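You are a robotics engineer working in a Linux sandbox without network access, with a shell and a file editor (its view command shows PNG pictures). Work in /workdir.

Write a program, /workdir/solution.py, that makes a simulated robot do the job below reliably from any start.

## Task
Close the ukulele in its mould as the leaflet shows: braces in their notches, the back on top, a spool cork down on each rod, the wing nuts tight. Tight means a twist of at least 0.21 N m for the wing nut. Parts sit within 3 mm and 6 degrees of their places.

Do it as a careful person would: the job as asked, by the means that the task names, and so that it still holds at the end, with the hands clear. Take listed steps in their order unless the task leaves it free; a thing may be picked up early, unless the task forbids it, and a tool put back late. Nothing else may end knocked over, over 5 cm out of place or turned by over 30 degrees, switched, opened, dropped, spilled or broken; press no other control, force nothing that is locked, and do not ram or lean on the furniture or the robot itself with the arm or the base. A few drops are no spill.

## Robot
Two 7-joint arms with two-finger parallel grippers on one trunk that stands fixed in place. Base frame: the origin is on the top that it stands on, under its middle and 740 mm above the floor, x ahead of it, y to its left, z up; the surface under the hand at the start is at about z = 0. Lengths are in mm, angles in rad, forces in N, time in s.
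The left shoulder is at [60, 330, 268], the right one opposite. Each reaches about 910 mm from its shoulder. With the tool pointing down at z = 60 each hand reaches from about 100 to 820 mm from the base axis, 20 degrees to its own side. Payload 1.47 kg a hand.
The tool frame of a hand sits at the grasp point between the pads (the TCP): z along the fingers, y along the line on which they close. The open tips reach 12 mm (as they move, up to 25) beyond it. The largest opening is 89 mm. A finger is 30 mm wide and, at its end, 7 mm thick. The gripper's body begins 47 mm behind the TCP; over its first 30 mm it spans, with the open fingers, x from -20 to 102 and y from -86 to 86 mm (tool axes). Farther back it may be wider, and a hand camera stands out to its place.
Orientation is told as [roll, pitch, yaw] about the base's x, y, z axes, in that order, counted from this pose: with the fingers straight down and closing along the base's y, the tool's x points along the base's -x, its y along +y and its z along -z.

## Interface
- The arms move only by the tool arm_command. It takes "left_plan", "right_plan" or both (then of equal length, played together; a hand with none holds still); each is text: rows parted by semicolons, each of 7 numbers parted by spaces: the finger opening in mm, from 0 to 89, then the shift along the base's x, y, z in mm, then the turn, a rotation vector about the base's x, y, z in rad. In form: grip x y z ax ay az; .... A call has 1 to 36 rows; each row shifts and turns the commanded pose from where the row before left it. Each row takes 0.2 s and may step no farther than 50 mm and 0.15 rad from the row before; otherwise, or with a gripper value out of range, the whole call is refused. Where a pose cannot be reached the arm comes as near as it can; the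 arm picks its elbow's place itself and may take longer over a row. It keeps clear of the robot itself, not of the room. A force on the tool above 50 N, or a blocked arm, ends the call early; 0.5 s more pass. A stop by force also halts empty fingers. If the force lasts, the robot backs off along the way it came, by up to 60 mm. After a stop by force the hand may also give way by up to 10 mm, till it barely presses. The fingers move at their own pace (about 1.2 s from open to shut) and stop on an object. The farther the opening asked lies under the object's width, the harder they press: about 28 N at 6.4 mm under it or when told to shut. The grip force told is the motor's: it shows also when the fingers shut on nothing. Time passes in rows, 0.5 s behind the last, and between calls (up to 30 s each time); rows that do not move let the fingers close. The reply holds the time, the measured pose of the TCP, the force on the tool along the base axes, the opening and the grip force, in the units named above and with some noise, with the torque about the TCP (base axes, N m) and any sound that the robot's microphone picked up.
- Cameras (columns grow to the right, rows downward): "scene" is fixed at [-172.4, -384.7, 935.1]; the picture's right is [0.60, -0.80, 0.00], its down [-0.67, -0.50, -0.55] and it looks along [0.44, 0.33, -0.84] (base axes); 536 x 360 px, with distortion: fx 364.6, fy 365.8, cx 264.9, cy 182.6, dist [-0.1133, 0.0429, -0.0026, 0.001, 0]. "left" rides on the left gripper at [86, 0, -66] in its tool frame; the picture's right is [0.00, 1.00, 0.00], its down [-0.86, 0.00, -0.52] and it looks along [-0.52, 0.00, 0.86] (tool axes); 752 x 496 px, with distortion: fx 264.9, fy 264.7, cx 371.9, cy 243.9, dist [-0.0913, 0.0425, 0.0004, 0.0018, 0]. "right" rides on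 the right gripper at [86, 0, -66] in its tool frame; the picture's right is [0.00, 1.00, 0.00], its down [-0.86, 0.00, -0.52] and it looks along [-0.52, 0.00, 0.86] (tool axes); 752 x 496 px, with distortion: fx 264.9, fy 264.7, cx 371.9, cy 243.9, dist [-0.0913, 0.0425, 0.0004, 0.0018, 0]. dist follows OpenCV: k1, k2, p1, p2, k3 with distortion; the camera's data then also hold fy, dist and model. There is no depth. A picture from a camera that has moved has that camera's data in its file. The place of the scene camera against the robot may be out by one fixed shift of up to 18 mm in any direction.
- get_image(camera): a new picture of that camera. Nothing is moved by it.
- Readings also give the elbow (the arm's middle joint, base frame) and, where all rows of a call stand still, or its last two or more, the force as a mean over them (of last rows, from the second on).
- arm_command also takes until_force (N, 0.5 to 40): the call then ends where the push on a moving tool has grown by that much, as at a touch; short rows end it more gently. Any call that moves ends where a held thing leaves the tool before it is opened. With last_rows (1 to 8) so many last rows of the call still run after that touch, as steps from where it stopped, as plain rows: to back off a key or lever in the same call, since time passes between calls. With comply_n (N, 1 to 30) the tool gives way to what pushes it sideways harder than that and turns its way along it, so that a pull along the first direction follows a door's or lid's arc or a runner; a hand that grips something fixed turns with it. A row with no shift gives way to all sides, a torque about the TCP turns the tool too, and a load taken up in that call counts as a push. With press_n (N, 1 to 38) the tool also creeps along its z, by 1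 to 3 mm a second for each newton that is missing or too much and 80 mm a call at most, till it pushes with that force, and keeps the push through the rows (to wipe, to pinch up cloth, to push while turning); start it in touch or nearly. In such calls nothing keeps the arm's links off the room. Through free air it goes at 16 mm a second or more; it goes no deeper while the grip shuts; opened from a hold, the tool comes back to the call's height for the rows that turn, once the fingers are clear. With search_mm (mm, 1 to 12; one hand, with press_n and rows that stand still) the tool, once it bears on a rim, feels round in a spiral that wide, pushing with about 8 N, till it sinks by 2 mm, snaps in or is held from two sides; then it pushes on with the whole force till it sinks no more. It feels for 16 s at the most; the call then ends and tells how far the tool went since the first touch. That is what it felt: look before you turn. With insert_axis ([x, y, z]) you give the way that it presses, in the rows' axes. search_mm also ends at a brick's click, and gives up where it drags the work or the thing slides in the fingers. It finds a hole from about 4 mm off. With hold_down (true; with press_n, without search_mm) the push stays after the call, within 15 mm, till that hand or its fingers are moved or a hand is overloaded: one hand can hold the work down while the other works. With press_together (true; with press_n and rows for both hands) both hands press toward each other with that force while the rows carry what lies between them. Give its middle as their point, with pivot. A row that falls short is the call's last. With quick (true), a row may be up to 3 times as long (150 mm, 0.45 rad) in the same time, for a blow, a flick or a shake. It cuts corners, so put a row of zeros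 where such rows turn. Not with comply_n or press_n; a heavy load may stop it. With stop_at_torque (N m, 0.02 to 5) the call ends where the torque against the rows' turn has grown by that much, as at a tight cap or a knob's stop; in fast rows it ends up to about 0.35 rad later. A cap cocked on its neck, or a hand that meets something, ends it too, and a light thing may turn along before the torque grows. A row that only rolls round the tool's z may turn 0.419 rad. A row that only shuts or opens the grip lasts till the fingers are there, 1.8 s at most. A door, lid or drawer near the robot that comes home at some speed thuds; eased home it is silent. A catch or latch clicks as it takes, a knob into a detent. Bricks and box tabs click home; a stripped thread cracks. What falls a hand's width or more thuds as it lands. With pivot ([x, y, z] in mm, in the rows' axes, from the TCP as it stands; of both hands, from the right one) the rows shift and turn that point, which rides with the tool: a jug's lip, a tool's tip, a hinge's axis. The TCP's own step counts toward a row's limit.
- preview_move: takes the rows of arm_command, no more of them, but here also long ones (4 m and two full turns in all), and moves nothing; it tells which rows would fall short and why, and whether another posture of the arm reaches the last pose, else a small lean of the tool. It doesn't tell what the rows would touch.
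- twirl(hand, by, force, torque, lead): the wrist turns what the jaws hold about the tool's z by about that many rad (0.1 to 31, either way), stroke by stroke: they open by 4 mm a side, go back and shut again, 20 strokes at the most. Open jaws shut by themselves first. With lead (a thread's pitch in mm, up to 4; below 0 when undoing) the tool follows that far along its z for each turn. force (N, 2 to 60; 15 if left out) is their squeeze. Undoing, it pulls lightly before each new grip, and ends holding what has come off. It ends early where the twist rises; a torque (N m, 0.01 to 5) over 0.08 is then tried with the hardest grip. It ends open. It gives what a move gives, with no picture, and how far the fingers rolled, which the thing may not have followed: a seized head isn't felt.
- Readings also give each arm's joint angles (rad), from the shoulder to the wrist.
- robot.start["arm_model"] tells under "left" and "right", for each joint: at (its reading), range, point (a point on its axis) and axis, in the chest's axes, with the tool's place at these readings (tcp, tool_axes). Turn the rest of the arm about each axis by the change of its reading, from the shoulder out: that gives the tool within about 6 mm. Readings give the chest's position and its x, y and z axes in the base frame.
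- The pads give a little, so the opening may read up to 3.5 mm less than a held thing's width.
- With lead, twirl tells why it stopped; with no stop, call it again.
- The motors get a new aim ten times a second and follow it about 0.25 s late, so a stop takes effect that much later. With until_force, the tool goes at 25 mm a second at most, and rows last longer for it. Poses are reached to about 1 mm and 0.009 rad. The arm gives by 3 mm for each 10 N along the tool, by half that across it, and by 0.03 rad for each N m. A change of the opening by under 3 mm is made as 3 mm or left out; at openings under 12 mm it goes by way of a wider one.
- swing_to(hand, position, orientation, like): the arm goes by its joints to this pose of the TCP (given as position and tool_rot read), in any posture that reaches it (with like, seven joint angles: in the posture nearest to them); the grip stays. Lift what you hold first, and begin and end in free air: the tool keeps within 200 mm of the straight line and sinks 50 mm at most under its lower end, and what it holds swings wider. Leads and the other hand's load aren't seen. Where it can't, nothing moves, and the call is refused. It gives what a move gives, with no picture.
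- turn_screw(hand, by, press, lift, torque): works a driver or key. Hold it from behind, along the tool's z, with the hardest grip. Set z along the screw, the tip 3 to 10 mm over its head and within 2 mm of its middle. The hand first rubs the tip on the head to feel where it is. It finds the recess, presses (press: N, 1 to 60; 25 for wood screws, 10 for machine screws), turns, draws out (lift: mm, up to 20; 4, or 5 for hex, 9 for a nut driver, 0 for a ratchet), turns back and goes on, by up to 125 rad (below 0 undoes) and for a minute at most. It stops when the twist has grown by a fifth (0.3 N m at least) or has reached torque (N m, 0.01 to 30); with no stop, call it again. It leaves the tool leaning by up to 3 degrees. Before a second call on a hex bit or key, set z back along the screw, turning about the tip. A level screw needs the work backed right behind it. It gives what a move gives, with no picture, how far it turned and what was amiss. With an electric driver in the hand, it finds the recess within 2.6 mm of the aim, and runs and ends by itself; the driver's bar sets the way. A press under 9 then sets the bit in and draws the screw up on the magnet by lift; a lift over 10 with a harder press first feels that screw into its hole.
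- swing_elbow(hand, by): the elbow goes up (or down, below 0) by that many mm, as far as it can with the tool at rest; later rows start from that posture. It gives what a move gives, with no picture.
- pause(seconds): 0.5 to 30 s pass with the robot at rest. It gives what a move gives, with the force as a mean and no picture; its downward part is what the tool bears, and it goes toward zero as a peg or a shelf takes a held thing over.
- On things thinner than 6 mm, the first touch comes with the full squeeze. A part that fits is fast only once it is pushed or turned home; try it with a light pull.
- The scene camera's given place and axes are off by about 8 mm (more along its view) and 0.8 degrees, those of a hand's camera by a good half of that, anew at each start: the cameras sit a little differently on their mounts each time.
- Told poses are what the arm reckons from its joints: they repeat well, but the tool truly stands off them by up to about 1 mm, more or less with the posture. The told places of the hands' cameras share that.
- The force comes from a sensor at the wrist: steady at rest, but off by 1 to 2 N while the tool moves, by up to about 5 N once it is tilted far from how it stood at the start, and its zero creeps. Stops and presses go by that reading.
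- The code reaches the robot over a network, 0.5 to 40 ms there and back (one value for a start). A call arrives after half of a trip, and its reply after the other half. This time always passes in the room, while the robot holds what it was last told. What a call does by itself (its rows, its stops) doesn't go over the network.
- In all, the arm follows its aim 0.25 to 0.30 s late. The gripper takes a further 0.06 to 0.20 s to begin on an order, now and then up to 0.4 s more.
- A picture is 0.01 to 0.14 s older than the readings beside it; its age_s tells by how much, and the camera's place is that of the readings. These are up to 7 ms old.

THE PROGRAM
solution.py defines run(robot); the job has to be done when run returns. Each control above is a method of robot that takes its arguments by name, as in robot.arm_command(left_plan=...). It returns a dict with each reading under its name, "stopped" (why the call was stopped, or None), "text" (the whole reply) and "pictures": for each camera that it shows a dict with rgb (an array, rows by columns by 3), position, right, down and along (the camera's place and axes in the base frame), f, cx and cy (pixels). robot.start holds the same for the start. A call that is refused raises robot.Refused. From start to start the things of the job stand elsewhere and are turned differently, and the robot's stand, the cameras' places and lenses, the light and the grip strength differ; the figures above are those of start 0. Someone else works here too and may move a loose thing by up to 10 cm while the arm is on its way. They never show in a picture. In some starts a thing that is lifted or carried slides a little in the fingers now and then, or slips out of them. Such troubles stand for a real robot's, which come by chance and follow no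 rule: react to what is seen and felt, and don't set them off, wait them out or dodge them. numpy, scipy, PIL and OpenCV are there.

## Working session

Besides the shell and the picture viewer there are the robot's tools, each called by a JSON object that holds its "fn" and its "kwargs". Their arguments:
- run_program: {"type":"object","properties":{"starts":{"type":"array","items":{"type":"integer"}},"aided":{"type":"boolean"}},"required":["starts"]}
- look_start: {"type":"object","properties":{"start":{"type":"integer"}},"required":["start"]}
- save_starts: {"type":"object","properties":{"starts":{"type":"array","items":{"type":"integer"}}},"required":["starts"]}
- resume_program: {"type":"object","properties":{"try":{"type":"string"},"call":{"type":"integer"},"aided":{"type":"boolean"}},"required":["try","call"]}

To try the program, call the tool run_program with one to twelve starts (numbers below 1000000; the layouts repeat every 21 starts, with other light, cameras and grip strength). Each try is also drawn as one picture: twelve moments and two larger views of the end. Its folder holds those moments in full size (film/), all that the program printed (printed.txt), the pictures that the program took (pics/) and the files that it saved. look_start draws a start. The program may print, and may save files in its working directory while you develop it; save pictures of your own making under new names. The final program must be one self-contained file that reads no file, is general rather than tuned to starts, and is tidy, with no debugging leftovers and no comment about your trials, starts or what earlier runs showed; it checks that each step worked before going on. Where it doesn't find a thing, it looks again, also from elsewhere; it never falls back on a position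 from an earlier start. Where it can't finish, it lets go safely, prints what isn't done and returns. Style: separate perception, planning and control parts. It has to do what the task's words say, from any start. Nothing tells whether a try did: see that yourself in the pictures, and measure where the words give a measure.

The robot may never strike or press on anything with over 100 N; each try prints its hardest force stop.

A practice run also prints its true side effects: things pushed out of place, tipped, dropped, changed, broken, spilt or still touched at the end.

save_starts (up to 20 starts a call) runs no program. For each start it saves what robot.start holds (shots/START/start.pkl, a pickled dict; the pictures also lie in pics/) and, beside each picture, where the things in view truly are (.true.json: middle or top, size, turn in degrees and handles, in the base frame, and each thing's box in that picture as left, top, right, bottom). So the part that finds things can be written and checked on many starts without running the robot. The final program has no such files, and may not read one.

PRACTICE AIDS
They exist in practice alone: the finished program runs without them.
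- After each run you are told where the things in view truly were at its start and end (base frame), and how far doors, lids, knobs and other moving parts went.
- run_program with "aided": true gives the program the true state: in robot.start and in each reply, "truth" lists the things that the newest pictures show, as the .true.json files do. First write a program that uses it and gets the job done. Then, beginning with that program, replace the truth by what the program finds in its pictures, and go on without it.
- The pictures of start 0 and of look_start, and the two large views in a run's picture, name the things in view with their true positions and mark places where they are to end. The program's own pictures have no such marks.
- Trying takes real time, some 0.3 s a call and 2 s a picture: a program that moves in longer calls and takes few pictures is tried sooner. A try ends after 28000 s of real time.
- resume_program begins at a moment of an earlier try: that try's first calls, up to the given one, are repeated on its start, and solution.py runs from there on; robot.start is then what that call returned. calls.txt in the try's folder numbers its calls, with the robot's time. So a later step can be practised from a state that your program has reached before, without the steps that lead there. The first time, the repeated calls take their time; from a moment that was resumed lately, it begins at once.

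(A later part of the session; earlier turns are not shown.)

```bash
cd /workdir && cat src/77_handling.py
```

```text
# ======================================================================================
# Control: taking parts and putting them down
# ======================================================================================

def close_on(hand, part, grasp):
    """Shuts the fingers on a part; they centre it and square it to the pads."""
    planned = inverse(grasp.tool)
    x, _, z = place(inverse(hand.pose) @ part.pose) - place(planned)
    hand.set_grip(0)
    least, most = max(grasp.width - 2.5, 1.5), grasp.width + 2
    if part.kind is NUT and part.rest != UPRIGHT:  # it may turn as the fingers shut
        least, most = 10 if grasp.use == 'stand' else 1.5, 36
    if not least < hand.opening < most:
        hand.set_grip(max(grasp.opening, round(hand.opening + 6)))
        raise Trouble(f'the fingers missed the {part.kind.name}')
    hand.held, hand.grasp = Part(part.kind, shift(x, 0, z) @ planned, part.rest), grasp


def let_go(hand):
    hand.held = None
    hand.set_grip(max(hand.grasp.opening, round(hand.opening + 9)))


def look_at_held(rig, hand):
    """Learns from a picture how the part sits in the fingers, which hide a nut; tells whether it shows about as grasped."""
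    if hand.held.kind is NUT:
        return False
    seen = in_fingers(hand.held, rig.look(hand))
    if seen.belief > 0.55:
        hand.held = seen
    return seen.belief > 0.3 and is_like(seen.pose, inverse(hand.grasp.tool), 20, 0.15)


def clear_of_feet(rig, hand, target):
    """A pose beside an arm's foot is shifted along the pads, as far as the robot needs to let the tool get there."""
    away = min((place(target)[:2] - other.arm.points[0, :2] for other in rig.hands), key=norm)
    along = unit(target[:3, 0] * (1, 1, 0)) * np.sign(target[:2, 0] @ away)
    tries = [shift(*far * along) @ target for far in (0, 3, 6, 9) if norm(away) < 200]
    return next((T for T in tries if not hand.is_kept_from(shift(*-0.5 * along) @ T)), target)


def come_down(rig, hand, move):
    """Lowers the tool to a part, after a look from above and one from close by; tells whether it got there.

    It stays up if the part has gone, or if that lies so differently that the move is better planned anew."""
    part, grasp, reach = move.part, move.grasp, move.reach
    on_spot, rest = inverse(part.spot) @ reach.pose, part.rest
    hand.set_grip(grasp.opening)
    rig.go(hand, reach.joints, reach.approach)
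    pictures = [rig.look(hand)]
    hand.move_to(hand.over(reach.pose, 42))
    if not rig.sight(part, pictures + [rig.look(hand)]):
        return False
    target = part.spot @ on_spot
    leeway = (12, 0.35) if part.examined else (1, 0.03) if grasp.use == 'slide' else (4, 0.15)
    suits = is_like(target, reach.pose, *leeway) and (part.examined or part.rest == rest)
    part.examined = not suits
    step, force = (2.5, 3) if grasp.sink else (5, 4)
    if suits and hand.feel_down(clear_of_feet(rig, hand, target), 24, grasp.sink, step, force) > 4:
        raise Trouble(f'something is in the way at the {part.kind.name}')
    return suits


def pick(rig, hand, move):
    """Takes a part and lifts it; tells whether it lay as planned."""
    part, grasp = move.part, move.grasp
    if not come_down(rig, hand, move):
        return False
    if hand.touched:
        hand.withdraw((0.3 + (finger_reach(grasp.opening) - finger_reach(grasp.width)) * hand.pose[2, 2]) * Z)
    close_on(hand, part, grasp)
    rig.remove(part)
    hand.withdraw(move.reach.approach)
    if not look_at_held(rig, hand) and part.kind in BRACES and move.delivery.seat:
        raise Trouble(f'the {part.kind.name} does not sit in the fingers as planned')
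    return True


def slide(rig, hand, move):
    """Pushes a part by its end, or presses lightly on it and draws it along; the next look shows how far it came."""
    part, dragging = move.part, move.grasp.sink > 0
    if not come_down(rig, hand, move):
        return
    if dragging != hand.touched:
        raise Trouble(f'the fingers are not at the {part.kind.name} as planned')
    way = place(move.delivery.reach.pose) - place(move.reach.pose)
    before, start = hand.pose, shift(z=-1.2 * dragging) @ hand.aim
    stopped = hand.glide(start, shift(*way) @ start, step=8, until_force=8)
    part.pose, part.examined = shift(*(place(hand.pose) - place(before))[:2]) @ part.pose, False
    rig.update_space()
    hand.withdraw(-2 * unit(way))
    hand.withdraw(move.delivery.reach.approach)
    if stopped:
        raise Trouble(f'the {part.kind.name} does not slide on')


def tool_for(hand, goal, height):
    """The tool's pose that has the held part so far above its goal."""
    return shift(z=height) @ goal @ inverse(hand.held.pose)


def lay(rig, hand, delivery):
    """Puts the held part down on the bench."""
    reach = delivery.reach
    rig.go(hand, reach.joints, reach.approach)
    hand.move_to(shift(z=30) @ reach.pose)
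    hand.feel_down(reach.pose, 12, 6, step=2.5, force=2.5)
    let_go(hand)
    rig.add(replace(delivery.laid))
    hand.withdraw(reach.approach)


def pass_on(rig, hand, delivery):
    """Holds a part out to the other hand, which takes it."""
    move, other = delivery.passed, rig.other(hand)
    other.set_grip(move.grasp.opening)
    rig.go(hand, delivery.reach.joints)
    look_at_held(rig, hand)
    hand.move_to(tool_for(hand, move.part.pose, 0))
    if not rig.swing(other, move.reach.joints):
        raise Trouble(f'no way for the {other.name} arm')
    hand.check_hold()
    offered = replace(hand.held, pose=hand.pose @ hand.held.pose, rest=move.part.rest)
    target = offered.pose @ move.grasp.tool
    try:
        if other.glide(target @ shift(z=-30), target, step=5, until_force=5):
            raise Trouble('the hands are in the way of each other')
        close_on(other, offered, move.grasp)
    except Trouble:
        other.glide(target @ shift(z=-80))
        raise
    let_go(hand)
    hand.withdraw(-80 * hand.aim[:3, 2])


def come_over_seat(rig, hand, delivery):
    """Brings the held part over its seat; gives the pose that it is to have there."""
    reach, seat = delivery.reach, delivery.seat
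    goal = reach.pose @ inverse(hand.grasp.tool)
    rig.go(hand, reach.joints, reach.approach)
    hand.move_to(tool_for(hand, goal, seat.entry + 25))
    look_at_held(rig, hand)
    return goal


def lower_onto(hand, goal, entry, force):
    """Lowers the held part toward its goal until it touches; gives how far above the goal that is."""
    return hand.feel_down(tool_for(hand, goal, 0), entry + 3, 5, step=2.5, force=force)


def asides_for(kind):
    """The small shifts to try in turn when a part meets an edge. The pads leave a brace unsure along its length."""
    if kind in BRACES:
        return np.array([(0, 0, 0), (0.9, 0, 0), (-0.9, 0, 0), (1.8, 0, 0), (-1.8, 0, 0), (0, 0.8, 0), (0, -0.8, 0),
                         (2.7, 0, 0), (-2.7, 0, 0)])
    return np.vstack([np.zeros(3), circle(1.2, count=3 if kind is SPOOL else 6)])


def insert(rig, hand, delivery):
    """Lowers the held part into its seat; where it meets an edge, it feels for the way in."""
    seat, goal = delivery.seat, come_over_seat(rig, hand, delivery)
    for aside in asides_for(seat.kind):
        aim = goal @ shift(*aside)
        high = lower_onto(hand, aim, seat.entry, 3.5)
        if not hand.touched:
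            raise Trouble(f'the {seat.kind.name} meets nothing at its place')
        if seat.kind is SPOOL and abs(high - seat.entry) < 6:
            hand.play(np.zeros((3, 6)), press_n=9, search_mm=5, insert_axis=[0, 0, -1])
            high = place(hand.pose @ hand.held.pose)[2] - place(goal)[2]
        elif 1.5 < high < seat.entry - 6:
            high = hand.feel_down(tool_for(hand, aim, 0), high, 5, step=1.5, force=7)
            if not hand.touched:
                raise Trouble(f'the {seat.kind.name} gives way in the fingers')
        if (-6 if seat.kind is SPOOL else -2.5) < high < 2.5:  # the search can push a spool up between the pads
            break
        hand.move_to(tool_for(hand, aim, max(seat.entry, high) + 4))
    else:
        raise Trouble(f'the {seat.kind.name} does not go into its place')
    let_go(hand)
    part = Part(seat.kind, goal)
    rig.add(part)
    hand.withdraw(delivery.reach.approach)
    if seat.kind is not SPOOL and not shows_in_seat(rig, hand, part):
        rig.lose(part)
        raise Trouble(f'the {seat.kind.name} has not stayed in its place')
    seat.part, seat.done = part, True


def shows_in_seat(rig, hand, part):
    """Checks a part that was felt to go home, from where the hand is and if need be from other sides."""
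    if in_seat(part, rig.look(hand)):
        return True
    views = (rig.view([hand], place(part.pose), place(part.pose) + (0, aside, 190), aside / 30) for aside in (-45, 45))
    return any(view is not None and in_seat(part, view) for view in views)


# ======================================================================================
# Control: the wing nuts
# ======================================================================================

THREAD_PITCH = 1.0
NUT_TRAVEL = 6.0  # from the rod's tip down to the spool
TIGHT = 0.44  # N m, well over the least twist that counts
NUT_STIFFNESS = 0.9  # N m for each rad that a nut turns after it has met its spool


def screw_rows(angle):
    """Rows that turn the tool clockwise, as seen from above, and follow the thread."""
    count = 1 + int(abs(angle) / 0.4)
    return np.tile((0, 0, -THREAD_PITCH * angle / (2 * math.pi), 0, 0, -angle), (count, 1)) / count


def thread_holds(hand):
    """Pulls lightly at a nut: the hand does not rise if the thread has taken it."""
    start, height = hand.aim, place(hand.pose)[2]
    hand.glide(shift(z=height + 3 - place(start)[2]) @ start)
    risen = place(hand.pose)[2] - height
    hand.glide(shift(z=height - place(start)[2]) @ start)
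    return risen < 1.2


def start_nut(rig, hand, delivery):
    """Sets the held nut on its rod and gives it half a turn, till the thread holds it."""
    goal = come_over_seat(rig, hand, delivery)
    for aside in (0, 1.5, -1.5):
        aim = goal @ shift(aside)
        high = lower_onto(hand, aim, 0, 3)
        if not -3 < high < 6:
            break
        hand.play(np.vstack([(0, 0, -0.8, 0, 0, 0), screw_rows(math.pi)]))
        if thread_holds(hand):
            hand.held = None
            delivery.seat.part = Part(NUT, shift(z=-NUT_TRAVEL) @ goal)
            rig.add(delivery.seat.part)
            return
        hand.withdraw(6 * Z)
        hand.play(screw_rows(-math.pi))
    raise Trouble('the wing nut does not take on its thread')


def tighten(hand, room, zero):
    """Turns a gripped nut on in small steps, by so many rad at most; tells whether it is tight."""
    while True:
        felt = hand.reading('ft_torque')[2] - zero
        if felt > TIGHT - 0.08:
            felt = hand.mean('ft_torque', 4)[2] - zero
        if felt > TIGHT or room < 0.03:
            return felt > TIGHT
        angle = min(room, np.clip((TIGHT + 0.02 - felt) / NUT_STIFFNESS, 0.04, 0.2))
        hand.play(screw_rows(angle))
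        room -= angle


def run_down(hand, start):
    """Turns a started nut down by its hub, half a turn at a time from the tool's pose start on, till it is tight.

    Tells whether there is a nut on the rod."""
    def turned():
        return NUT_ROLL / 2 - wrap(heading(hand.aim) - heading(start) + NUT_ROLL / 2)

    for _ in range(18):
        hand.set_grip(BY_THE_HUB.opening)
        back = np.r_[place(start) - place(hand.aim), 0, 0, min(turned(), math.pi)]
        hand.play(np.tile(back / 9, (9, 1)))
        zero = hand.reading('ft_torque')[2]
        hand.set_grip(0)
        if 4 < hand.opening < 8:
            return False
        if not 10 < hand.opening < 35:
            raise Trouble('the fingers missed the hub of the wing nut')
        before = hand.pose
        while turned() < math.pi - 0.02 and hand.play(screw_rows(math.pi - turned()), stop_at_torque=0.12):
            if tighten(hand, min(1.0, NUT_ROLL - turned()), zero):
                return True
        if hand.pose[:3, 0] @ before[:3, 0] < -0.98:  # the nut's axis lies midway between the ends of a half turn
            start = shift(*((place(before) + place(hand.pose)) / 2 - place(start))[:2] / 2) @ start
    raise Trouble('the wing nut does not get tight')


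def screw_on(rig, hand, delivery):
    """Screws the held nut onto its rod, or goes on with one that is there."""
    seat, reach = delivery.seat, delivery.reach
    start = pose(place(rig.mould @ seat.pose @ shift(z=-NUT_TRAVEL) @ BY_THE_HUB.tool), reach.pose[:3, :3])
    if hand.held:
        start_nut(rig, hand, delivery)
    else:
        hand.set_grip(BY_THE_HUB.opening)
        rig.go(hand, reach.joints, reach.approach)
        hand.move_to(shift(z=35) @ start)
        if hand.feel_down(start, 20, 0, step=4, force=4) > 2:
            raise Trouble('something is in the way at the rod')
    seat.done = run_down(hand, start)
    if seat.done:
        seat.part.pose = hand.pose @ inverse(BY_THE_HUB.tool)
        rig.update_space()
    else:
        rig.lose(seat.part)
        seat.part = None
    hand.set_grip(BY_THE_HUB.opening)
    hand.withdraw(reach.approach)
```

```bash
cd /workdir && cat src/64_grasps.py src/80_job.py
```

```text
# ======================================================================================
# Planning: grasps
# ======================================================================================

FALLS_UPRIGHT, FALLS_TIPPED = 28, 108  # tilts at which a nut is let go; laid level, it would roll about
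NUT_ROLL = 4.4  # how far the wrist has to be able to turn over a nut


@dataclass(eq=False)
class Grasp:
    """The tool's pose in a part's frame, the part's width there, and the opening to come with.

    Its use tells what it is good for besides carrying: to 'seat' the part, to 'stand' it up, or to 'pass' it
    to the other hand; one that is to 'slide' the part only touches it. The tool sinks so much farther, till it touches."""
    tool: np.ndarray
    width: float
    opening: float
    cost: float
    use: str = 'carry'
    sink: float = 0.0


def pinch(x, y, low, yaw, pitch, width):
    """The tool pose whose finger tips, shut on that width, meet over (x, y) and end at the height low."""
    lean, toward_corner = tool_pose((0, 0, 0), yaw, pitch), np.clip(pitch * 30, -11, 11)
    tip = carry(lean, (-toward_corner, 0, finger_reach(width)))
    return shift(*((x, y, low + (15 - abs(toward_corner)) * abs(math.sin(pitch))) - tip)) @ lean


BY_THE_HUB = Grasp(pinch(0, 0, 2.5, 0, 0, 13), 13, 42, 0)  # opened so far, the fingers pass round a nut's wings


def standing_grasps(rest):
    """The ways to take a nut by its wing tips so that the tool can tip it upright.

    The tool leans toward the wings, whose edges then lie in the low corners of the pads; the camera may be
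    on either side. At a rolled nut the tool rolls half as far. Fingers that have to get very low feel for the mat."""
    lying, quarter = NUT.rests[rest], math.pi / 2
    if rest > TIPPED:
        tool = shift(0, -12, 5.4) @ turn(Y, -math.asin(lying[2, 0]) / 2) @ pinch(0, 0, 0, quarter, 0, 32.6)
        return [Grasp(inverse(lying) @ tool, 32.6, 47, 0, 'stand', sink=3.5)]
    edges, found = carry(lying, 12.3 * Z)[1], []
    pitches = (0, -0.25, -0.5, 0.45, 0.7, 0.95) if rest == LYING else (1.08, 0.95, -0.66)
    for pitch, (rank, opening) in itertools.product(pitches, enumerate((47, 42))):
        y = edges + (3.6 * abs(pitch) if pitch else -8)
        tool = pinch(0, y, 1.3 * (rest == LYING), -quarter if pitch > 0 else quarter, pitch, 32.6)
        found.append(Grasp(inverse(lying) @ tool, 32.6, opening, abs(pitch) + 0.3 * rank, 'stand', 3.5 * (rest == TIPPED)))
    return found


@functools.cache
def grasps_of(kind, rest):
    """The ways to take a part that lies in one of its rests."""
    found, quarter = [], math.pi / 2
    upright, leaning, steep = (0,), (0.15, 0.3, -0.15, -0.3), (0.55, -0.5, 0.8)
    any_pitch = upright + leaning + steep

    def add(use, x, y, low, yaws, pitches, width, rooms, cost=0.0):
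        for yaw, pitch, (rank, room) in itertools.product(yaws, pitches, enumerate(rooms)):
            tool = inverse(kind.rests[rest]) @ pinch(x, y, low, yaw, pitch, width)
            found.append(Grasp(tool, width, round(width + room), cost + 2.5 * abs(pitch) + 0.3 * rank, use))

    if kind in BRACES:
        end = kind.length / 2
        for x, (low, cost) in itertools.product((0, 12, -12, end - 30, 30 - end, end - 12, 12 - end),
                                                ((1.5, 0), (4, 1)) if rest else ((3, 0), (6.5, 0.6))):
            if rest:
                add('pass' if abs(x) > 14 else 'carry', x, 0, low, (0, math.pi), any_pitch, 13, (17, 9), cost + 0.5)
            else:
                add('seat' if abs(x) < 15 else 'carry', x, 0, low, (0, math.pi), upright + leaning, 7, (17, 9), cost + abs(x) / 30)
                add('carry', x, 0, low, (0, math.pi), steep, 7, (17, 9), cost + abs(x) / 30)
    elif kind is BACK:
        add('seat', 0, -8.5, 8, (quarter, -quarter), any_pitch, 22, (22,))
    elif kind is SPOOL:
        add('seat', 0, 0, 4, (0,), upright + leaning + steep[:2], 37, (18, 10))
        add('carry', 0, 0, 4, (0,), steep[2:], 37, (18, 10))
    elif rest == UPRIGHT:
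        add('seat', 0, 0, 10.3, (0, math.pi), upright, 2.6, (19,))
        add('carry', 0, 0, 1.5, (0, math.pi), leaning + steep, 13, (14, 9))
        for side in (1, -1):
            add('carry', 11 * side, 0, 2, (0, math.pi), upright, 13, (14, 9), 0.3)
            add('carry', 22 * side, 0, 3, (0, math.pi), upright, 2.6, (12, 8), 0.8)
            add('carry', 0, 11 * side, 7, (quarter, -quarter), upright, 32.6, (14, 9), 0.8)
        add('carry', 0, 0, 7, (quarter, -quarter), any_pitch, 32.6, (14, 9), 0.5)
    else:
        found += standing_grasps(rest)
        add('carry', 0, 0, 1.3, (0, math.pi), any_pitch, 16.8, (14, 9), 0.3)
        for yaw in np.radians(range(0, 360, 10)):
            points = carry(turn(Z, -yaw) @ kind.rests[rest], kind.points)
            a, b = points[points[:, 1].argmin()], points[points[:, 1].argmax()]
            width, skew = b[1] - a[1], abs(b[0] - a[0])
            for slack in (0, 1, -1) if skew < 0.65 * width else ():
                x, y, _ = carry(turn(Z, yaw), (a + b) / 2 + slack * (12.5 - skew / 2) * X)
                add('carry', x, y, 1.3, (yaw,), upright + leaning if slack else any_pitch + (-0.7, 1.05), width, (14, 9),
                    0.2 + 2 * skew / width + 0.3 * abs(slack))
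    return found


@functools.cache
def slides_of(kind, rest, ahead):
    """The ways in which the shut fingers can slide a brace: they push it ahead (1 or -1) by its end, or lie on it."""
    top, quarter, found = carry(kind.rests[rest], kind.points)[:, 2].max(), math.pi / 2, []

    def add(tool, cost, sink):
        found.append(Grasp(inverse(kind.rests[rest]) @ tool, 0, 0, cost, 'slide', sink))

    for y, low, yaw in itertools.product((0, 7, -7, 10, -10, 13, -13), (2, 5.5, 9.6), (quarter, -quarter)):
        if ahead and low < top - 3:
            add(pinch(-ahead * (kind.length / 2 + 12), y, low, yaw, 0, 0), 2 + abs(y) / 15 + low / 4, 0)
    for y, yaw, roll in itertools.product((0, 3, -3), (0, math.pi), np.arange(-3, 4) * 0.23) if ahead else ():
        behind = shift(-ahead * (kind.length / 2 + 20), y, 2 + 7 * abs(math.sin(roll)))
        add(behind @ turn(Z, yaw) @ turn(X, roll) @ pinch(0, 0, 0, 0, 0, 0), 2.3 + abs(y) / 10 + abs(roll), 0)
    for x, y, yaw, roll in itertools.product((0, 1, -1), {0, 5 * rest, -5 * rest}, (0, math.pi), np.arange(-3, 4) * 0.23):
        edge = shift(0, math.copysign(6.5, roll) if roll else 3.5) @ pinch(0, 0, 0, 0, 0, 0)
        add(shift(x * (kind.length / 2 - 20), y, top) @ turn(Z, yaw) @ turn(X, roll) @ edge, 8 + abs(roll) + abs(y) / 5, 4)
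    return found


@functools.cache
def receiving_grasps(kind, given):
    """The ways in which the other hand can take a brace by its sides, that is held by its edges."""
    given_x = place(given.tool)[0]
    x = given_x - math.copysign(46, given_x) if abs(given_x) < 46 else 0
    return [Grasp(turn(X, flip) @ shift(z=-6.5) @ pinch(x, 0, 3, yaw, 0, 7), 7, 30, 0)
            for flip in (0, math.pi) for yaw in (0, math.pi)]


def landing(kind, rest, grasp):
    """The pose over a spot in which a held part is let go, and the rest into which it falls from there."""
    if kind is not NUT or rest == UPRIGHT:
        return kind.rests[rest], rest
    if grasp.use == 'stand':
        return shift(0, -6.5) @ turn(X, math.radians(FALLS_UPRIGHT)) @ shift(0, 6.5), UPRIGHT
    return nut_on_its_side(FALLS_TIPPED), TIPPED


def part_balls(part):
    """Balls that cover a part."""
    points = part.kind.points
    if part.kind in BRACES:
        points = np.linspace(-X, X, 15) * part.kind.length / 2
    elif len(points) > 30:
        points = points[::len(points) // 24]
    return np.c_[carry(part.pose, points), np.full(len(points), BLADE if part.kind in BRACES else 2)]


def laden_balls(kind, grasp, opening):
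    return np.vstack([tool_balls(opening), part_balls(Part(kind, inverse(grasp.tool)))])


# ======================================================================================
# Control: the job
# ======================================================================================

class Job:
    """Fills the seats step by step. Each move is planned anew from what is known at that time."""

    PATIENCE = 30  # so many moves in a row that fill no seat end the job

    def __init__(self, robot):
        self.rig = Rig(robot)
        self.steps = seats_by_step()
        self.shunned = []

    def planner(self, seats):
        rig = self.rig
        return Planner([rig.lone_mover(hand) for hand in rig.hands], rig.mould, rig.floor, seats, rig.on_mat,
                       self.shunned)

    @property
    def open_seats(self):
        return [seat for step in self.steps for seat in step if not seat.done]

    def loose_parts(self, seats):
        seated = [seat.part for step in self.steps for seat in step]
        return [part for part in self.rig.parts if part not in seated and any(seat.kind is part.kind for seat in seats)]

    def attempt(self, action, plan):
        """Carries out a move or a delivery; its pose is shunned from now on if that goes wrong."""
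        try:
            return action(self.rig, self.rig.hand_of(plan.reach), plan)
        except Trouble:
            self.shunned.append(plan.reach)
            raise

    def deliver(self, delivery):
        if delivery.passed:
            self.attempt(pass_on, delivery)
            self.deliver(delivery.passed.delivery)
        else:
            self.attempt(lay if delivery.laid else screw_on if delivery.seat.kind is NUT else insert, delivery)

    def note_nuts_on_rods(self, seats):
        """A nut that slipped out may have come to stand on its rod."""
        for seat, part in itertools.product(seats, self.loose_parts(seats)):
            if seat.kind is NUT and part.rest == UPRIGHT and norm(place(part.pose) - place(self.rig.mould @ seat.pose)) < 8:
                seat.part = part

    def next_move(self, seats):
        """Nuts that lie close to the rods are put aside first, since the spools would hem them in."""
        rods = np.array([place(self.rig.mould @ seat.pose) for seat in self.steps[-1]])
        close = [part for part in self.loose_parts(self.steps[-1]) if norm((rods - place(part.pose))[:, :2]).min() < 90]
        move = self.planner(self.open_seats).best_move(close, 1) if close and seats[0].kind is not NUT else None
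        return move if move and move.reach.cost < 9 else self.planner(seats).best_move(self.loose_parts(seats))

    def advance(self, seats):
        """One move toward filling one of the seats."""
        self.note_nuts_on_rods(seats)
        started = [seat for seat in seats if seat.part]
        if started:
            planner = self.planner(started)
            deliveries = [planner.into_seat(mover, NUT, BY_THE_HUB) for mover in planner.movers]
            if not any(deliveries):
                raise Trouble('the wing nut is out of reach')
            self.deliver(min(filter(None, deliveries), key=lambda delivery: delivery.cost))
            return
        move = self.next_move(seats)
        if move is None:
            self.search(seats)
        elif move.grasp.use == 'slide':
            self.attempt(slide, move)
        elif self.attempt(pick, move):
            self.deliver(move.delivery)

    def search(self, seats):
        """Looks over the whole bench, for more room round the parts that can't be taken and for others in their stead."""
        rig, kind = self.rig, seats[0].kind
        if not rig.take_stock(kind, rig.survey(), rig.work_area, doubted=self.loose_parts(seats)):
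            raise Trouble(f'no {kind.name} that can be taken is to be seen')

    def put_away(self, hand):
        planner = self.planner(self.open_seats)
        mover = planner.movers[hand is self.rig.hands[1]]
        for relays in range(3):
            delivery = planner.onto_bench(mover, hand.held.kind, hand.held.rest, hand.grasp, relays, 0)
            if delivery:
                self.attempt(lay, delivery)
                return
        raise Trouble(f'there is no place to put the {hand.held.kind.name} down')

    def tidy_up(self):
        """Brings the hands into free air, and puts down what they still hold."""
        rig = self.rig
        for hand in rig.hands:
            if hand.held:
                hand.call('pause', seconds=1)
            if hand.held and hand.opening < 1.5:
                rig.lost.append((hand.held.kind, place(hand.pose) * (1, 1, 0)))
                hand.held = None
            if not hand.held and hand.grip == 0:
                hand.set_grip(BY_THE_HUB.opening)
            rig.back_out(hand)
        for hand in rig.hands:
            if hand.held:
                self.put_away(hand)

    def work(self):
        moves = 0
        for step in self.steps:
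            while seats := [seat for seat in step if not seat.done]:
                if moves > self.PATIENCE:
                    raise Trouble(f'no {seats[0].kind.name} gets into its place')
                try:
                    self.tidy_up()
                    self.rig.find_lost_parts()
                    self.advance(seats)
                except Trouble as trouble:
                    print(f'Trying again: {trouble}')
                moves = 0 if any(seat.done for seat in seats) else moves + 1

    def retire(self):
        self.tidy_up()
        over_mould = np.array([(*place(self.rig.mould)[:2], z, 160) for z in (100, 300)])
        for hand in self.rig.hands:
            self.rig.make_way(hand, over_mould, 30)


def run(robot):
    job = Job(robot)
    try:
        job.rig.explore()
        try:
            job.work()
        finally:
            job.retire()
    except Trouble as trouble:
        print(f'Giving up: {trouble}')
    left = [seat.kind.name for seat in job.open_seats]
    print('Not in place: ' + ', '.join(left) if left else 'The ukulele is closed and clamped.')
```

```bash
cd /workdir && cat src/66_moves.py
```

```text
# ======================================================================================
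# Planning: moves of parts
# ======================================================================================

@dataclass(eq=False)
class Reach:
    """A pose of an arm's tool, the shift from there to where it comes in, and its posture at that point."""
    arm: Arm
    pose: np.ndarray
    approach: np.ndarray
    joints: np.ndarray
    cost: float


@dataclass(eq=False)
class Delivery:
    """Where a held part goes: into a seat, down on the bench as the part `laid`, or to the other hand's move."""
    reach: Reach
    cost: float
    seat: Seat = None
    laid: Part = None
    passed: 'Move' = None


@dataclass(eq=False)
class Move:
    """Taking a part and delivering it."""
    part: Part
    grasp: Grasp
    reach: Reach
    delivery: Delivery
    cost: float


def cheapest(options, work_out, patience, most=200):
    """Works out options, each with its least cost, from the cheapest on, till some have worked."""
    found = []
    for least, option in sorted(options, key=lambda option: option[0])[:most]:
        if not np.isfinite(least) or len(found) >= patience or any(least > result.cost for result in found):
            break
        result = work_out(least, option)
        if result is not None:
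            found.append(result)
    return min(found, key=lambda result: result.cost, default=None)


def remembered(method):
    """Makes a planner work each answer out only once."""
    def recall(self, *arguments):
        if (method, arguments) not in self.memory:
            self.memory[method, arguments] = method(self, *arguments)
        return self.memory[method, arguments]
    return recall


class Planner:
    """Chooses the hand, the grasp and the postures that bring a part toward one of the open seats."""

    RELAY_COST = 3.0

    def __init__(self, movers, mould, floor, seats, on_mat, shunned):
        self.movers, self.mould, self.floor, self.seats, self.shunned = movers, mould, floor, seats, shunned
        self.space, self.on_mat = movers[0].space, on_mat
        self.fixed = np.unique(np.vstack([mover.others for mover in movers]), axis=0)
        self.guards = np.array([(*mover.arm.points[0, :2] + (x, 0), *size) for mover in movers for x, *size in FOOT_GUARD])
        self.depots = self.open_spots()
        self.memory = {}

    def open_spots(self):
        """Frames on the mat, well apart, with much room round them, and a cost for each."""
        spots = around(place(self.mould), 450, 10).at(0).reshape(-1, 3)
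        spots = spots[self.on_mat(spots) & (spots[:, 0] > 60)]
        spots = spots[norm(carry(inverse(self.mould), spots)[:, None, :2] - RODS).min(1) > 105]
        room, high_room = self.space.clearance(spots + Z), self.space.clearance(spots + 60 * Z)
        from_robot = np.min([norm(spots[:, :2] - foot[:2]) - radius for foot, radius in
                             [(CAMERA_POST[0], 130)] + [(mover.arm.points[0], 260) for mover in self.movers]], 0)
        costs = (np.maximum(55 - room, 0) / 25 + np.maximum(120 - high_room, 0) / 60 + np.maximum(-from_robot, 0) / 40
                 + norm(spots - place(self.mould)) / 1000)
        kept = []
        for i in np.argsort(np.where(room > 32, costs, np.inf))[:1500]:
            if room[i] > 32 and len(kept) < 24 and all(norm(spots[i] - spots[j]) > 40 for j in kept):
                kept.append(i)
        return [(costs[i], pose(spots[i]) @ turn(Z, yaw)) for i in kept for yaw in np.radians(range(0, 360, 30))]

    def guard_gap(self, poses):
        """The gap between the tool, at each pose, and the guards round the arms' feet."""
        points = carry_each(poses, SWEPT_TOOL[:, :3])[..., None, :]
        radius, low, high = self.guards[:, 2:].T
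        out = norm(points[..., :2] - self.guards[:, :2]) - radius
        over = np.maximum(points[..., 2] - high, low - points[..., 2])
        return (np.hypot(out.clip(0), over.clip(0)) + np.maximum(out, over).clip(max=0) - SWEPT_TOOL[:, 3:]).min((1, 2))

    def robot_gap(self, poses, balls):
        """The gap between balls that ride on the tool, at each pose, and the fixed parts of the robot."""
        return ball_gaps(carry_each(poses, balls[:, :3]), balls[:, 3], self.fixed[:, :3], self.fixed[:, 3])

    def tightness(self, poses, opening, blades=True):
        """A cost for little room round the tool at each pose; infinite where there is none."""
        balls, gap = tool_balls(opening), self.movers[0].tool_gap
        body = balls[balls[:, 3] > BLADE]
        tips = gap(poses, balls[balls[:, 3] <= BLADE]) if blades else 5
        return (np.interp(np.minimum(gap(poses, body), self.robot_gap(poses, body) - 6), (-2, 6, 25), (5, 1.5, 0), left=np.inf)
                + np.interp(tips, (0.3, 1.5, 4), (2, 0.7, 0), left=np.inf)
                + np.interp(self.guard_gap(poses), (-4, 7, 16), (7, 1.5, 0), left=np.inf))

    def distrust(self, mover, poses):
        """A cost for each pose that is like one at which this arm has failed before."""
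        cost = np.zeros(len(poses))
        for tried in self.shunned:
            near = norm(poses[:, :3, 3] - place(tried.pose)) < 30
            squared_angle = 3 - (poses[:, :3, :3] * tried.pose[:3, :3]).sum((1, 2))
            cost += (tried.arm is mover.arm) * near * (0.3 + 2.5 * np.exp(-squared_angle / 0.1))
        return cost

    def way_in(self, T, kind, grasp):
        """The direction from which the tool best comes to a part and in which it lifts it, and what that costs.

        It comes from above, or beside an arm's foot aslant, along the pads."""
        held, ways = part_balls(Part(kind, inverse(grasp.tool))), []
        for slant in (0, 0.4, -0.4, 0.8, -0.8):
            way = spin(T[:3, 1], slant) @ Z
            poses = np.array([shift(*far * way) @ T for far in (0, 12, 25, 40, 60, 80, 105, 130)])
            costs = self.tightness(poses, grasp.opening)
            grazing = (np.interp(self.guard_gap(poses[3:]).min(), (8, 20), (2, 0))
                       + np.interp(self.robot_gap(poses[2:], held).min(), (-7, 3), (3, 0)))
            ways.append((costs.max() - costs[0] + grazing + abs(slant), way))
            if ways[0][0] < 0.4:
                break
        return min(ways, key=lambda way: way[0])

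    def reach(self, mover, T, balls, cost, roll=0.0, way=Z):
        """The best way for an arm to come to a pose along a straight line, or None."""
        hovers = np.array([90, 130, 180, 240, 300] if way[2] > 0.99 else [90, 130])
        gaps = np.minimum(mover.tool_gap(np.array([shift(*far * way) @ T for far in hovers]), balls), 26)
        for hover in sorted({hovers[gaps.argmax()], hovers[0]}, reverse=True):
            path = [shift(*far * way) @ T for far in np.linspace(hover, 0, 2 + hover // 60)]
            postures, costs = mover.postures(path, balls[:len(OPEN_TOOL)], roll)
            if len(costs):
                costs = costs + 0.05 * mover.travel(mover.joints, postures) + (26 - gaps[hovers == hover][0]) / 10
                return Reach(mover.arm, T, hover * way, postures[costs.argmin()], cost + costs.min())
        return None

    @remembered
    def into_seat(self, mover, kind, grasp):
        """The best seat for a part in that grasp. Over a nut's seat the tool needs room to turn."""
        rolls = np.linspace(0, NUT_ROLL, 9) if kind is NUT else np.zeros(1)
        options = []
        for seat in self.seats:
            for yaw in seat.yaws if seat.kind is kind else ():
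                T = self.mould @ seat.pose @ turn(Z, yaw) @ grasp.tool
                poses = np.array([shift(z=-12 * (kind is NUT)) @ T @ turn(Z, roll) for roll in rolls])
                cost = self.tightness(poses, (BY_THE_HUB if kind is NUT else grasp).opening, blades=kind is not NUT).max()
                far = max(norm(place(T) - mover.arm.points[0]) - 450, 0)
                options.append((cost + far / 300 + self.distrust(mover, T[None])[0], (seat, T)))

        def work_out(cost, option):
            reach = self.reach(mover, option[1], laden_balls(kind, grasp, grasp.width), cost, rolls[-1])
            return reach and Delivery(reach, reach.cost, seat=option[0])

        return cheapest(options, work_out, 8)

    @remembered
    def from_depot(self, kind, rest, index, relays):
        return self.move(Part(kind, self.depots[index][1] @ kind.rests[rest], rest), relays, patience=2)

    @remembered
    def onto_bench(self, mover, kind, rest, grasp, relays, side):
        """The best open spot to put a part down on, from which it can go on with so many more relays.

        It is better not carried over the mould, but left on the side (of y) that it comes from."""
        touching, rest = landing(kind, rest, grasp)
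        outline = part_balls(Part(kind, kind.rests[rest]))[:, :3] * (1, 1, 0)
        costs, frames = (np.array(column) for column in zip(*self.depots))
        room = self.space.clearance(carry_each(frames, outline)).min(1)
        poses = frames @ touching @ grasp.tool
        wrist = norm((poses[:, :3, 3] - 200 * poses[:, :3, 2] - mover.arm.points[0])[:, :2])
        costs = (costs + np.where(room > 15, np.maximum(35 - room, 0) / 20, np.inf) + abs(wrist - 380) / 250
                 + self.tightness(poses, grasp.opening) + self.distrust(mover, poses)
                 + 0.6 * (side * (frames[:, 1, 3] - place(self.mould)[1]) < 0))

        def work_out(cost, index):
            reach = self.reach(mover, poses[index], laden_balls(kind, grasp, grasp.width), cost)
            onward = reach and self.from_depot(kind, rest, index, relays)
            return onward and Delivery(reach, reach.cost / 2 + onward.cost + self.RELAY_COST, laid=onward.part)

        return cheapest(zip(costs, range(len(costs))), work_out, 3, 60)

    @remembered
    def to_other_hand(self, mover, kind, grasp):
        """Where both hands can meet, each leaning away from the other, to pass a brace on."""
        other = self.movers[mover is self.movers[0]]
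        balls, options = laden_balls(kind, grasp, grasp.width), []
        for spot, yaw, taken in itertools.product(corners((220, 300, 380), range(-160, 161, 80), (140, 210, 290)),
                                                  (0, math.pi), receiving_grasps(kind, grasp)):
            for roll in np.radians((45, 135, 225, 315)):
                T = pose(spot) @ turn(Z, yaw) @ turn(X, roll)
                ways = [(T @ g.tool)[:3, 2] * (1, np.sign(m.arm.points[0, 1]), 1) for g, m in ((grasp, mover), (taken, other))]
                if np.max(ways, 0)[1:].max() < 0:
                    cost = spot[2] / 200 + abs(spot[1]) / 200 + np.maximum(60 - self.space.clearance(spot * (1, 1, 0)), 0) / 60
                    options.append((cost, (T, taken)))

        def work_out(cost, option):
            T, taken = option
            if min(mover.tool_gap(T @ grasp.tool, balls), mover.tool_gap(T @ taken.tool, OPEN_TOOL)) < 30:
                return None
            postures, costs = mover.postures([T @ grasp.tool], balls, margin=25)
            if not len(costs):
                return None
            offer = Reach(mover.arm, T @ grasp.tool, np.zeros(3), postures[0], cost + costs[0])
            beside = Mover(other.arm, other.joints, self.space, mover.arm.all_balls(offer.joints, tool_balls(grasp.width)))
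            postures, costs = beside.postures([T @ taken.tool @ shift(z=-z) for z in (80, 40, 0)],
                                              tool_balls(taken.opening), margin=4)
            onward = len(costs) and self.onto_bench(other, kind, UPRIGHT, taken, 0, 0)
            if not onward:
                return None
            reach = Reach(other.arm, T @ taken.tool, -80 * (T @ taken.tool)[:3, 2], postures[0], costs[0])
            passed = Move(Part(kind, T), taken, reach, onward, reach.cost + onward.cost)
            return Delivery(offer, offer.cost + passed.cost, passed=passed)

        return cheapest(options, work_out, 3)

    def deliver(self, mover, part, grasp, relays):
        """The best delivery for a part in a grasp; with relays it is put down so many times on its way."""
        if not relays:
            return self.into_seat(mover, part.kind, grasp)
        if relays == 1 and grasp.use == 'pass':
            return self.to_other_hand(mover, part.kind, grasp)
        side = np.sign(place(part.pose)[1] - place(self.mould)[1])
        return self.onto_bench(mover, part.kind, part.rest, grasp, relays - 1, side)

    def move(self, part, relays, patience=5):
        """The best move for a part, with so many relays, or None."""
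        uses = ({'seat'} if not relays else {'stand', 'pass'} if relays == 1 and part.rest else {'seat', 'carry', 'pass'})
        grasps = [grasp for grasp in grasps_of(part.kind, part.rest) if grasp.use in uses]
        yaws = np.radians(range(0, 360, 15)) if part.kind is SPOOL and part.rest == UPRIGHT else [0]
        options = []
        for opening in {grasp.opening for grasp in grasps}:
            group = [(grasp, yaw) for grasp in grasps if grasp.opening == opening for yaw in yaws]
            poses = np.array([part.pose @ turn(Z, yaw) @ grasp.tool for grasp, yaw in group])
            costs = self.tightness(poses, opening)
            options += [(grasp.cost + cost, (mover, grasp, T)) for mover in self.movers
                        for (grasp, _), T, cost in zip(group, poses, costs + self.distrust(mover, poses))
                        if norm(place(T) - 200 * T[:3, 2] - mover.arm.points[0]) < 760]

        def work_out(cost, option):
            mover, grasp, T = option
            detour, way = self.way_in(T, part.kind, grasp)
            balls = laden_balls(part.kind, grasp, grasp.opening)
            reach = self.reach(mover, T, balls, cost + detour, way=way) if np.isfinite(detour) else None
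            delivery = reach and self.deliver(mover, part, grasp, relays)
            return delivery and Move(part, grasp, reach, delivery, reach.cost + delivery.cost)

        return cheapest(options, work_out, 2 if relays else patience)

    def in_the_way(self, part, points, margin):
        """Whether something other than a brace itself stands within a margin of any of the points."""
        beside = (abs(carry(inverse(part.spot), points)[:, :2]) > (part.kind.length / 2 + 8, 11)).any(1)
        return bool((self.space.clearance(points[beside]) < margin).any())

    def can_slide(self, part, offset):
        """Whether a brace stays on the mat and meets nothing as it slides."""
        line = part_balls(part)[:, :3] * (1, 1, 0) + 2 * Z
        swept = np.vstack([line + share * offset for share in np.linspace(0, 1, 20)])
        return (ball_gaps(swept, np.zeros(len(swept)), self.fixed[:, :3], self.fixed[:, 3]) > 10
                and self.on_mat(swept).all() and not self.in_the_way(part, swept, 2.5))

    def slide(self, part, relays):
        """The best way to slide a brace out of a narrow place, to where it can go on with so many more relays.

        It goes along itself or along the board's edge, or a little to a side."""
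        to_edge = np.clip(wrap(heading(self.mould) - heading(part.spot), math.pi / 2), -0.12, 0.12)
        ways = [carry(turn(Z, slant), sign * length * X) for slant in (0, to_edge) for sign in (1, -1) for length in (60, 130, 200)]
        settled, options = self.floor.level_spot(part.spot) @ part.kind.rests[part.rest], []
        for way in ways + [30 * Y, -30 * Y] * part.rest:
            offset = part.spot[:3, :3] @ way * (1, 1, 0)
            there = Part(part.kind, shift(*offset) @ settled, part.rest)
            onward = self.can_slide(part, offset) and self.move(there, relays, patience=2)
            for grasp in slides_of(part.kind, part.rest, np.sign(way[0])) if onward else ():
                poses = np.array([shift(*share * offset) @ settled @ grasp.tool for share in np.linspace(0, 1, 15)])
                tips = np.vstack([carry(T, corners((-16.5, -5, 5, 16.5), (-7, 7), (finger_reach(0),))) for T in poses])
                if (tips[:, 2] > self.floor.height(tips) + 1.5).all() and not self.in_the_way(part, tips, 0.3):
                    room = self.tightness(poses, 0, blades=False).max()
                    cost = grasp.cost + onward.cost + norm(way) / 150 + room
                    options += [(cost + self.distrust(mover, poses[:1])[0], (mover, grasp, poses, there))
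                                for mover in self.movers]

        def work_out(cost, option):
            mover, grasp, poses, there = option
            hover = 90 * Z
            path = [shift(*hover) @ poses[0], *poses[::7], shift(*hover) @ poses[-1]]
            postures, costs = mover.postures(path, tool_balls(0))
            if not len(costs):
                return None
            start, end = (Reach(mover.arm, T, hover, postures[0], costs[0]) for T in (poses[0], poses[-1]))
            return Move(part, grasp, start, Delivery(end, cost, laid=there), cost + costs[0] + self.RELAY_COST / 2)

        return cheapest(options, work_out, 4)

    def best_move(self, parts, least_relays=0):
        """The cheapest move for any of the parts, or None. More relays are tried only if that is dear."""
        best = None
        for relays, part in itertools.product(range(least_relays, 3), parts):
            if best is None or best.cost > 2.5 + (self.RELAY_COST + 2) * relays:
                moves = [best, self.move(part, relays), relays and part.kind in BRACES and self.slide(part, relays - 1)]
                best = min(filter(None, moves), key=lambda move: move.cost, default=None)
        return best
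```

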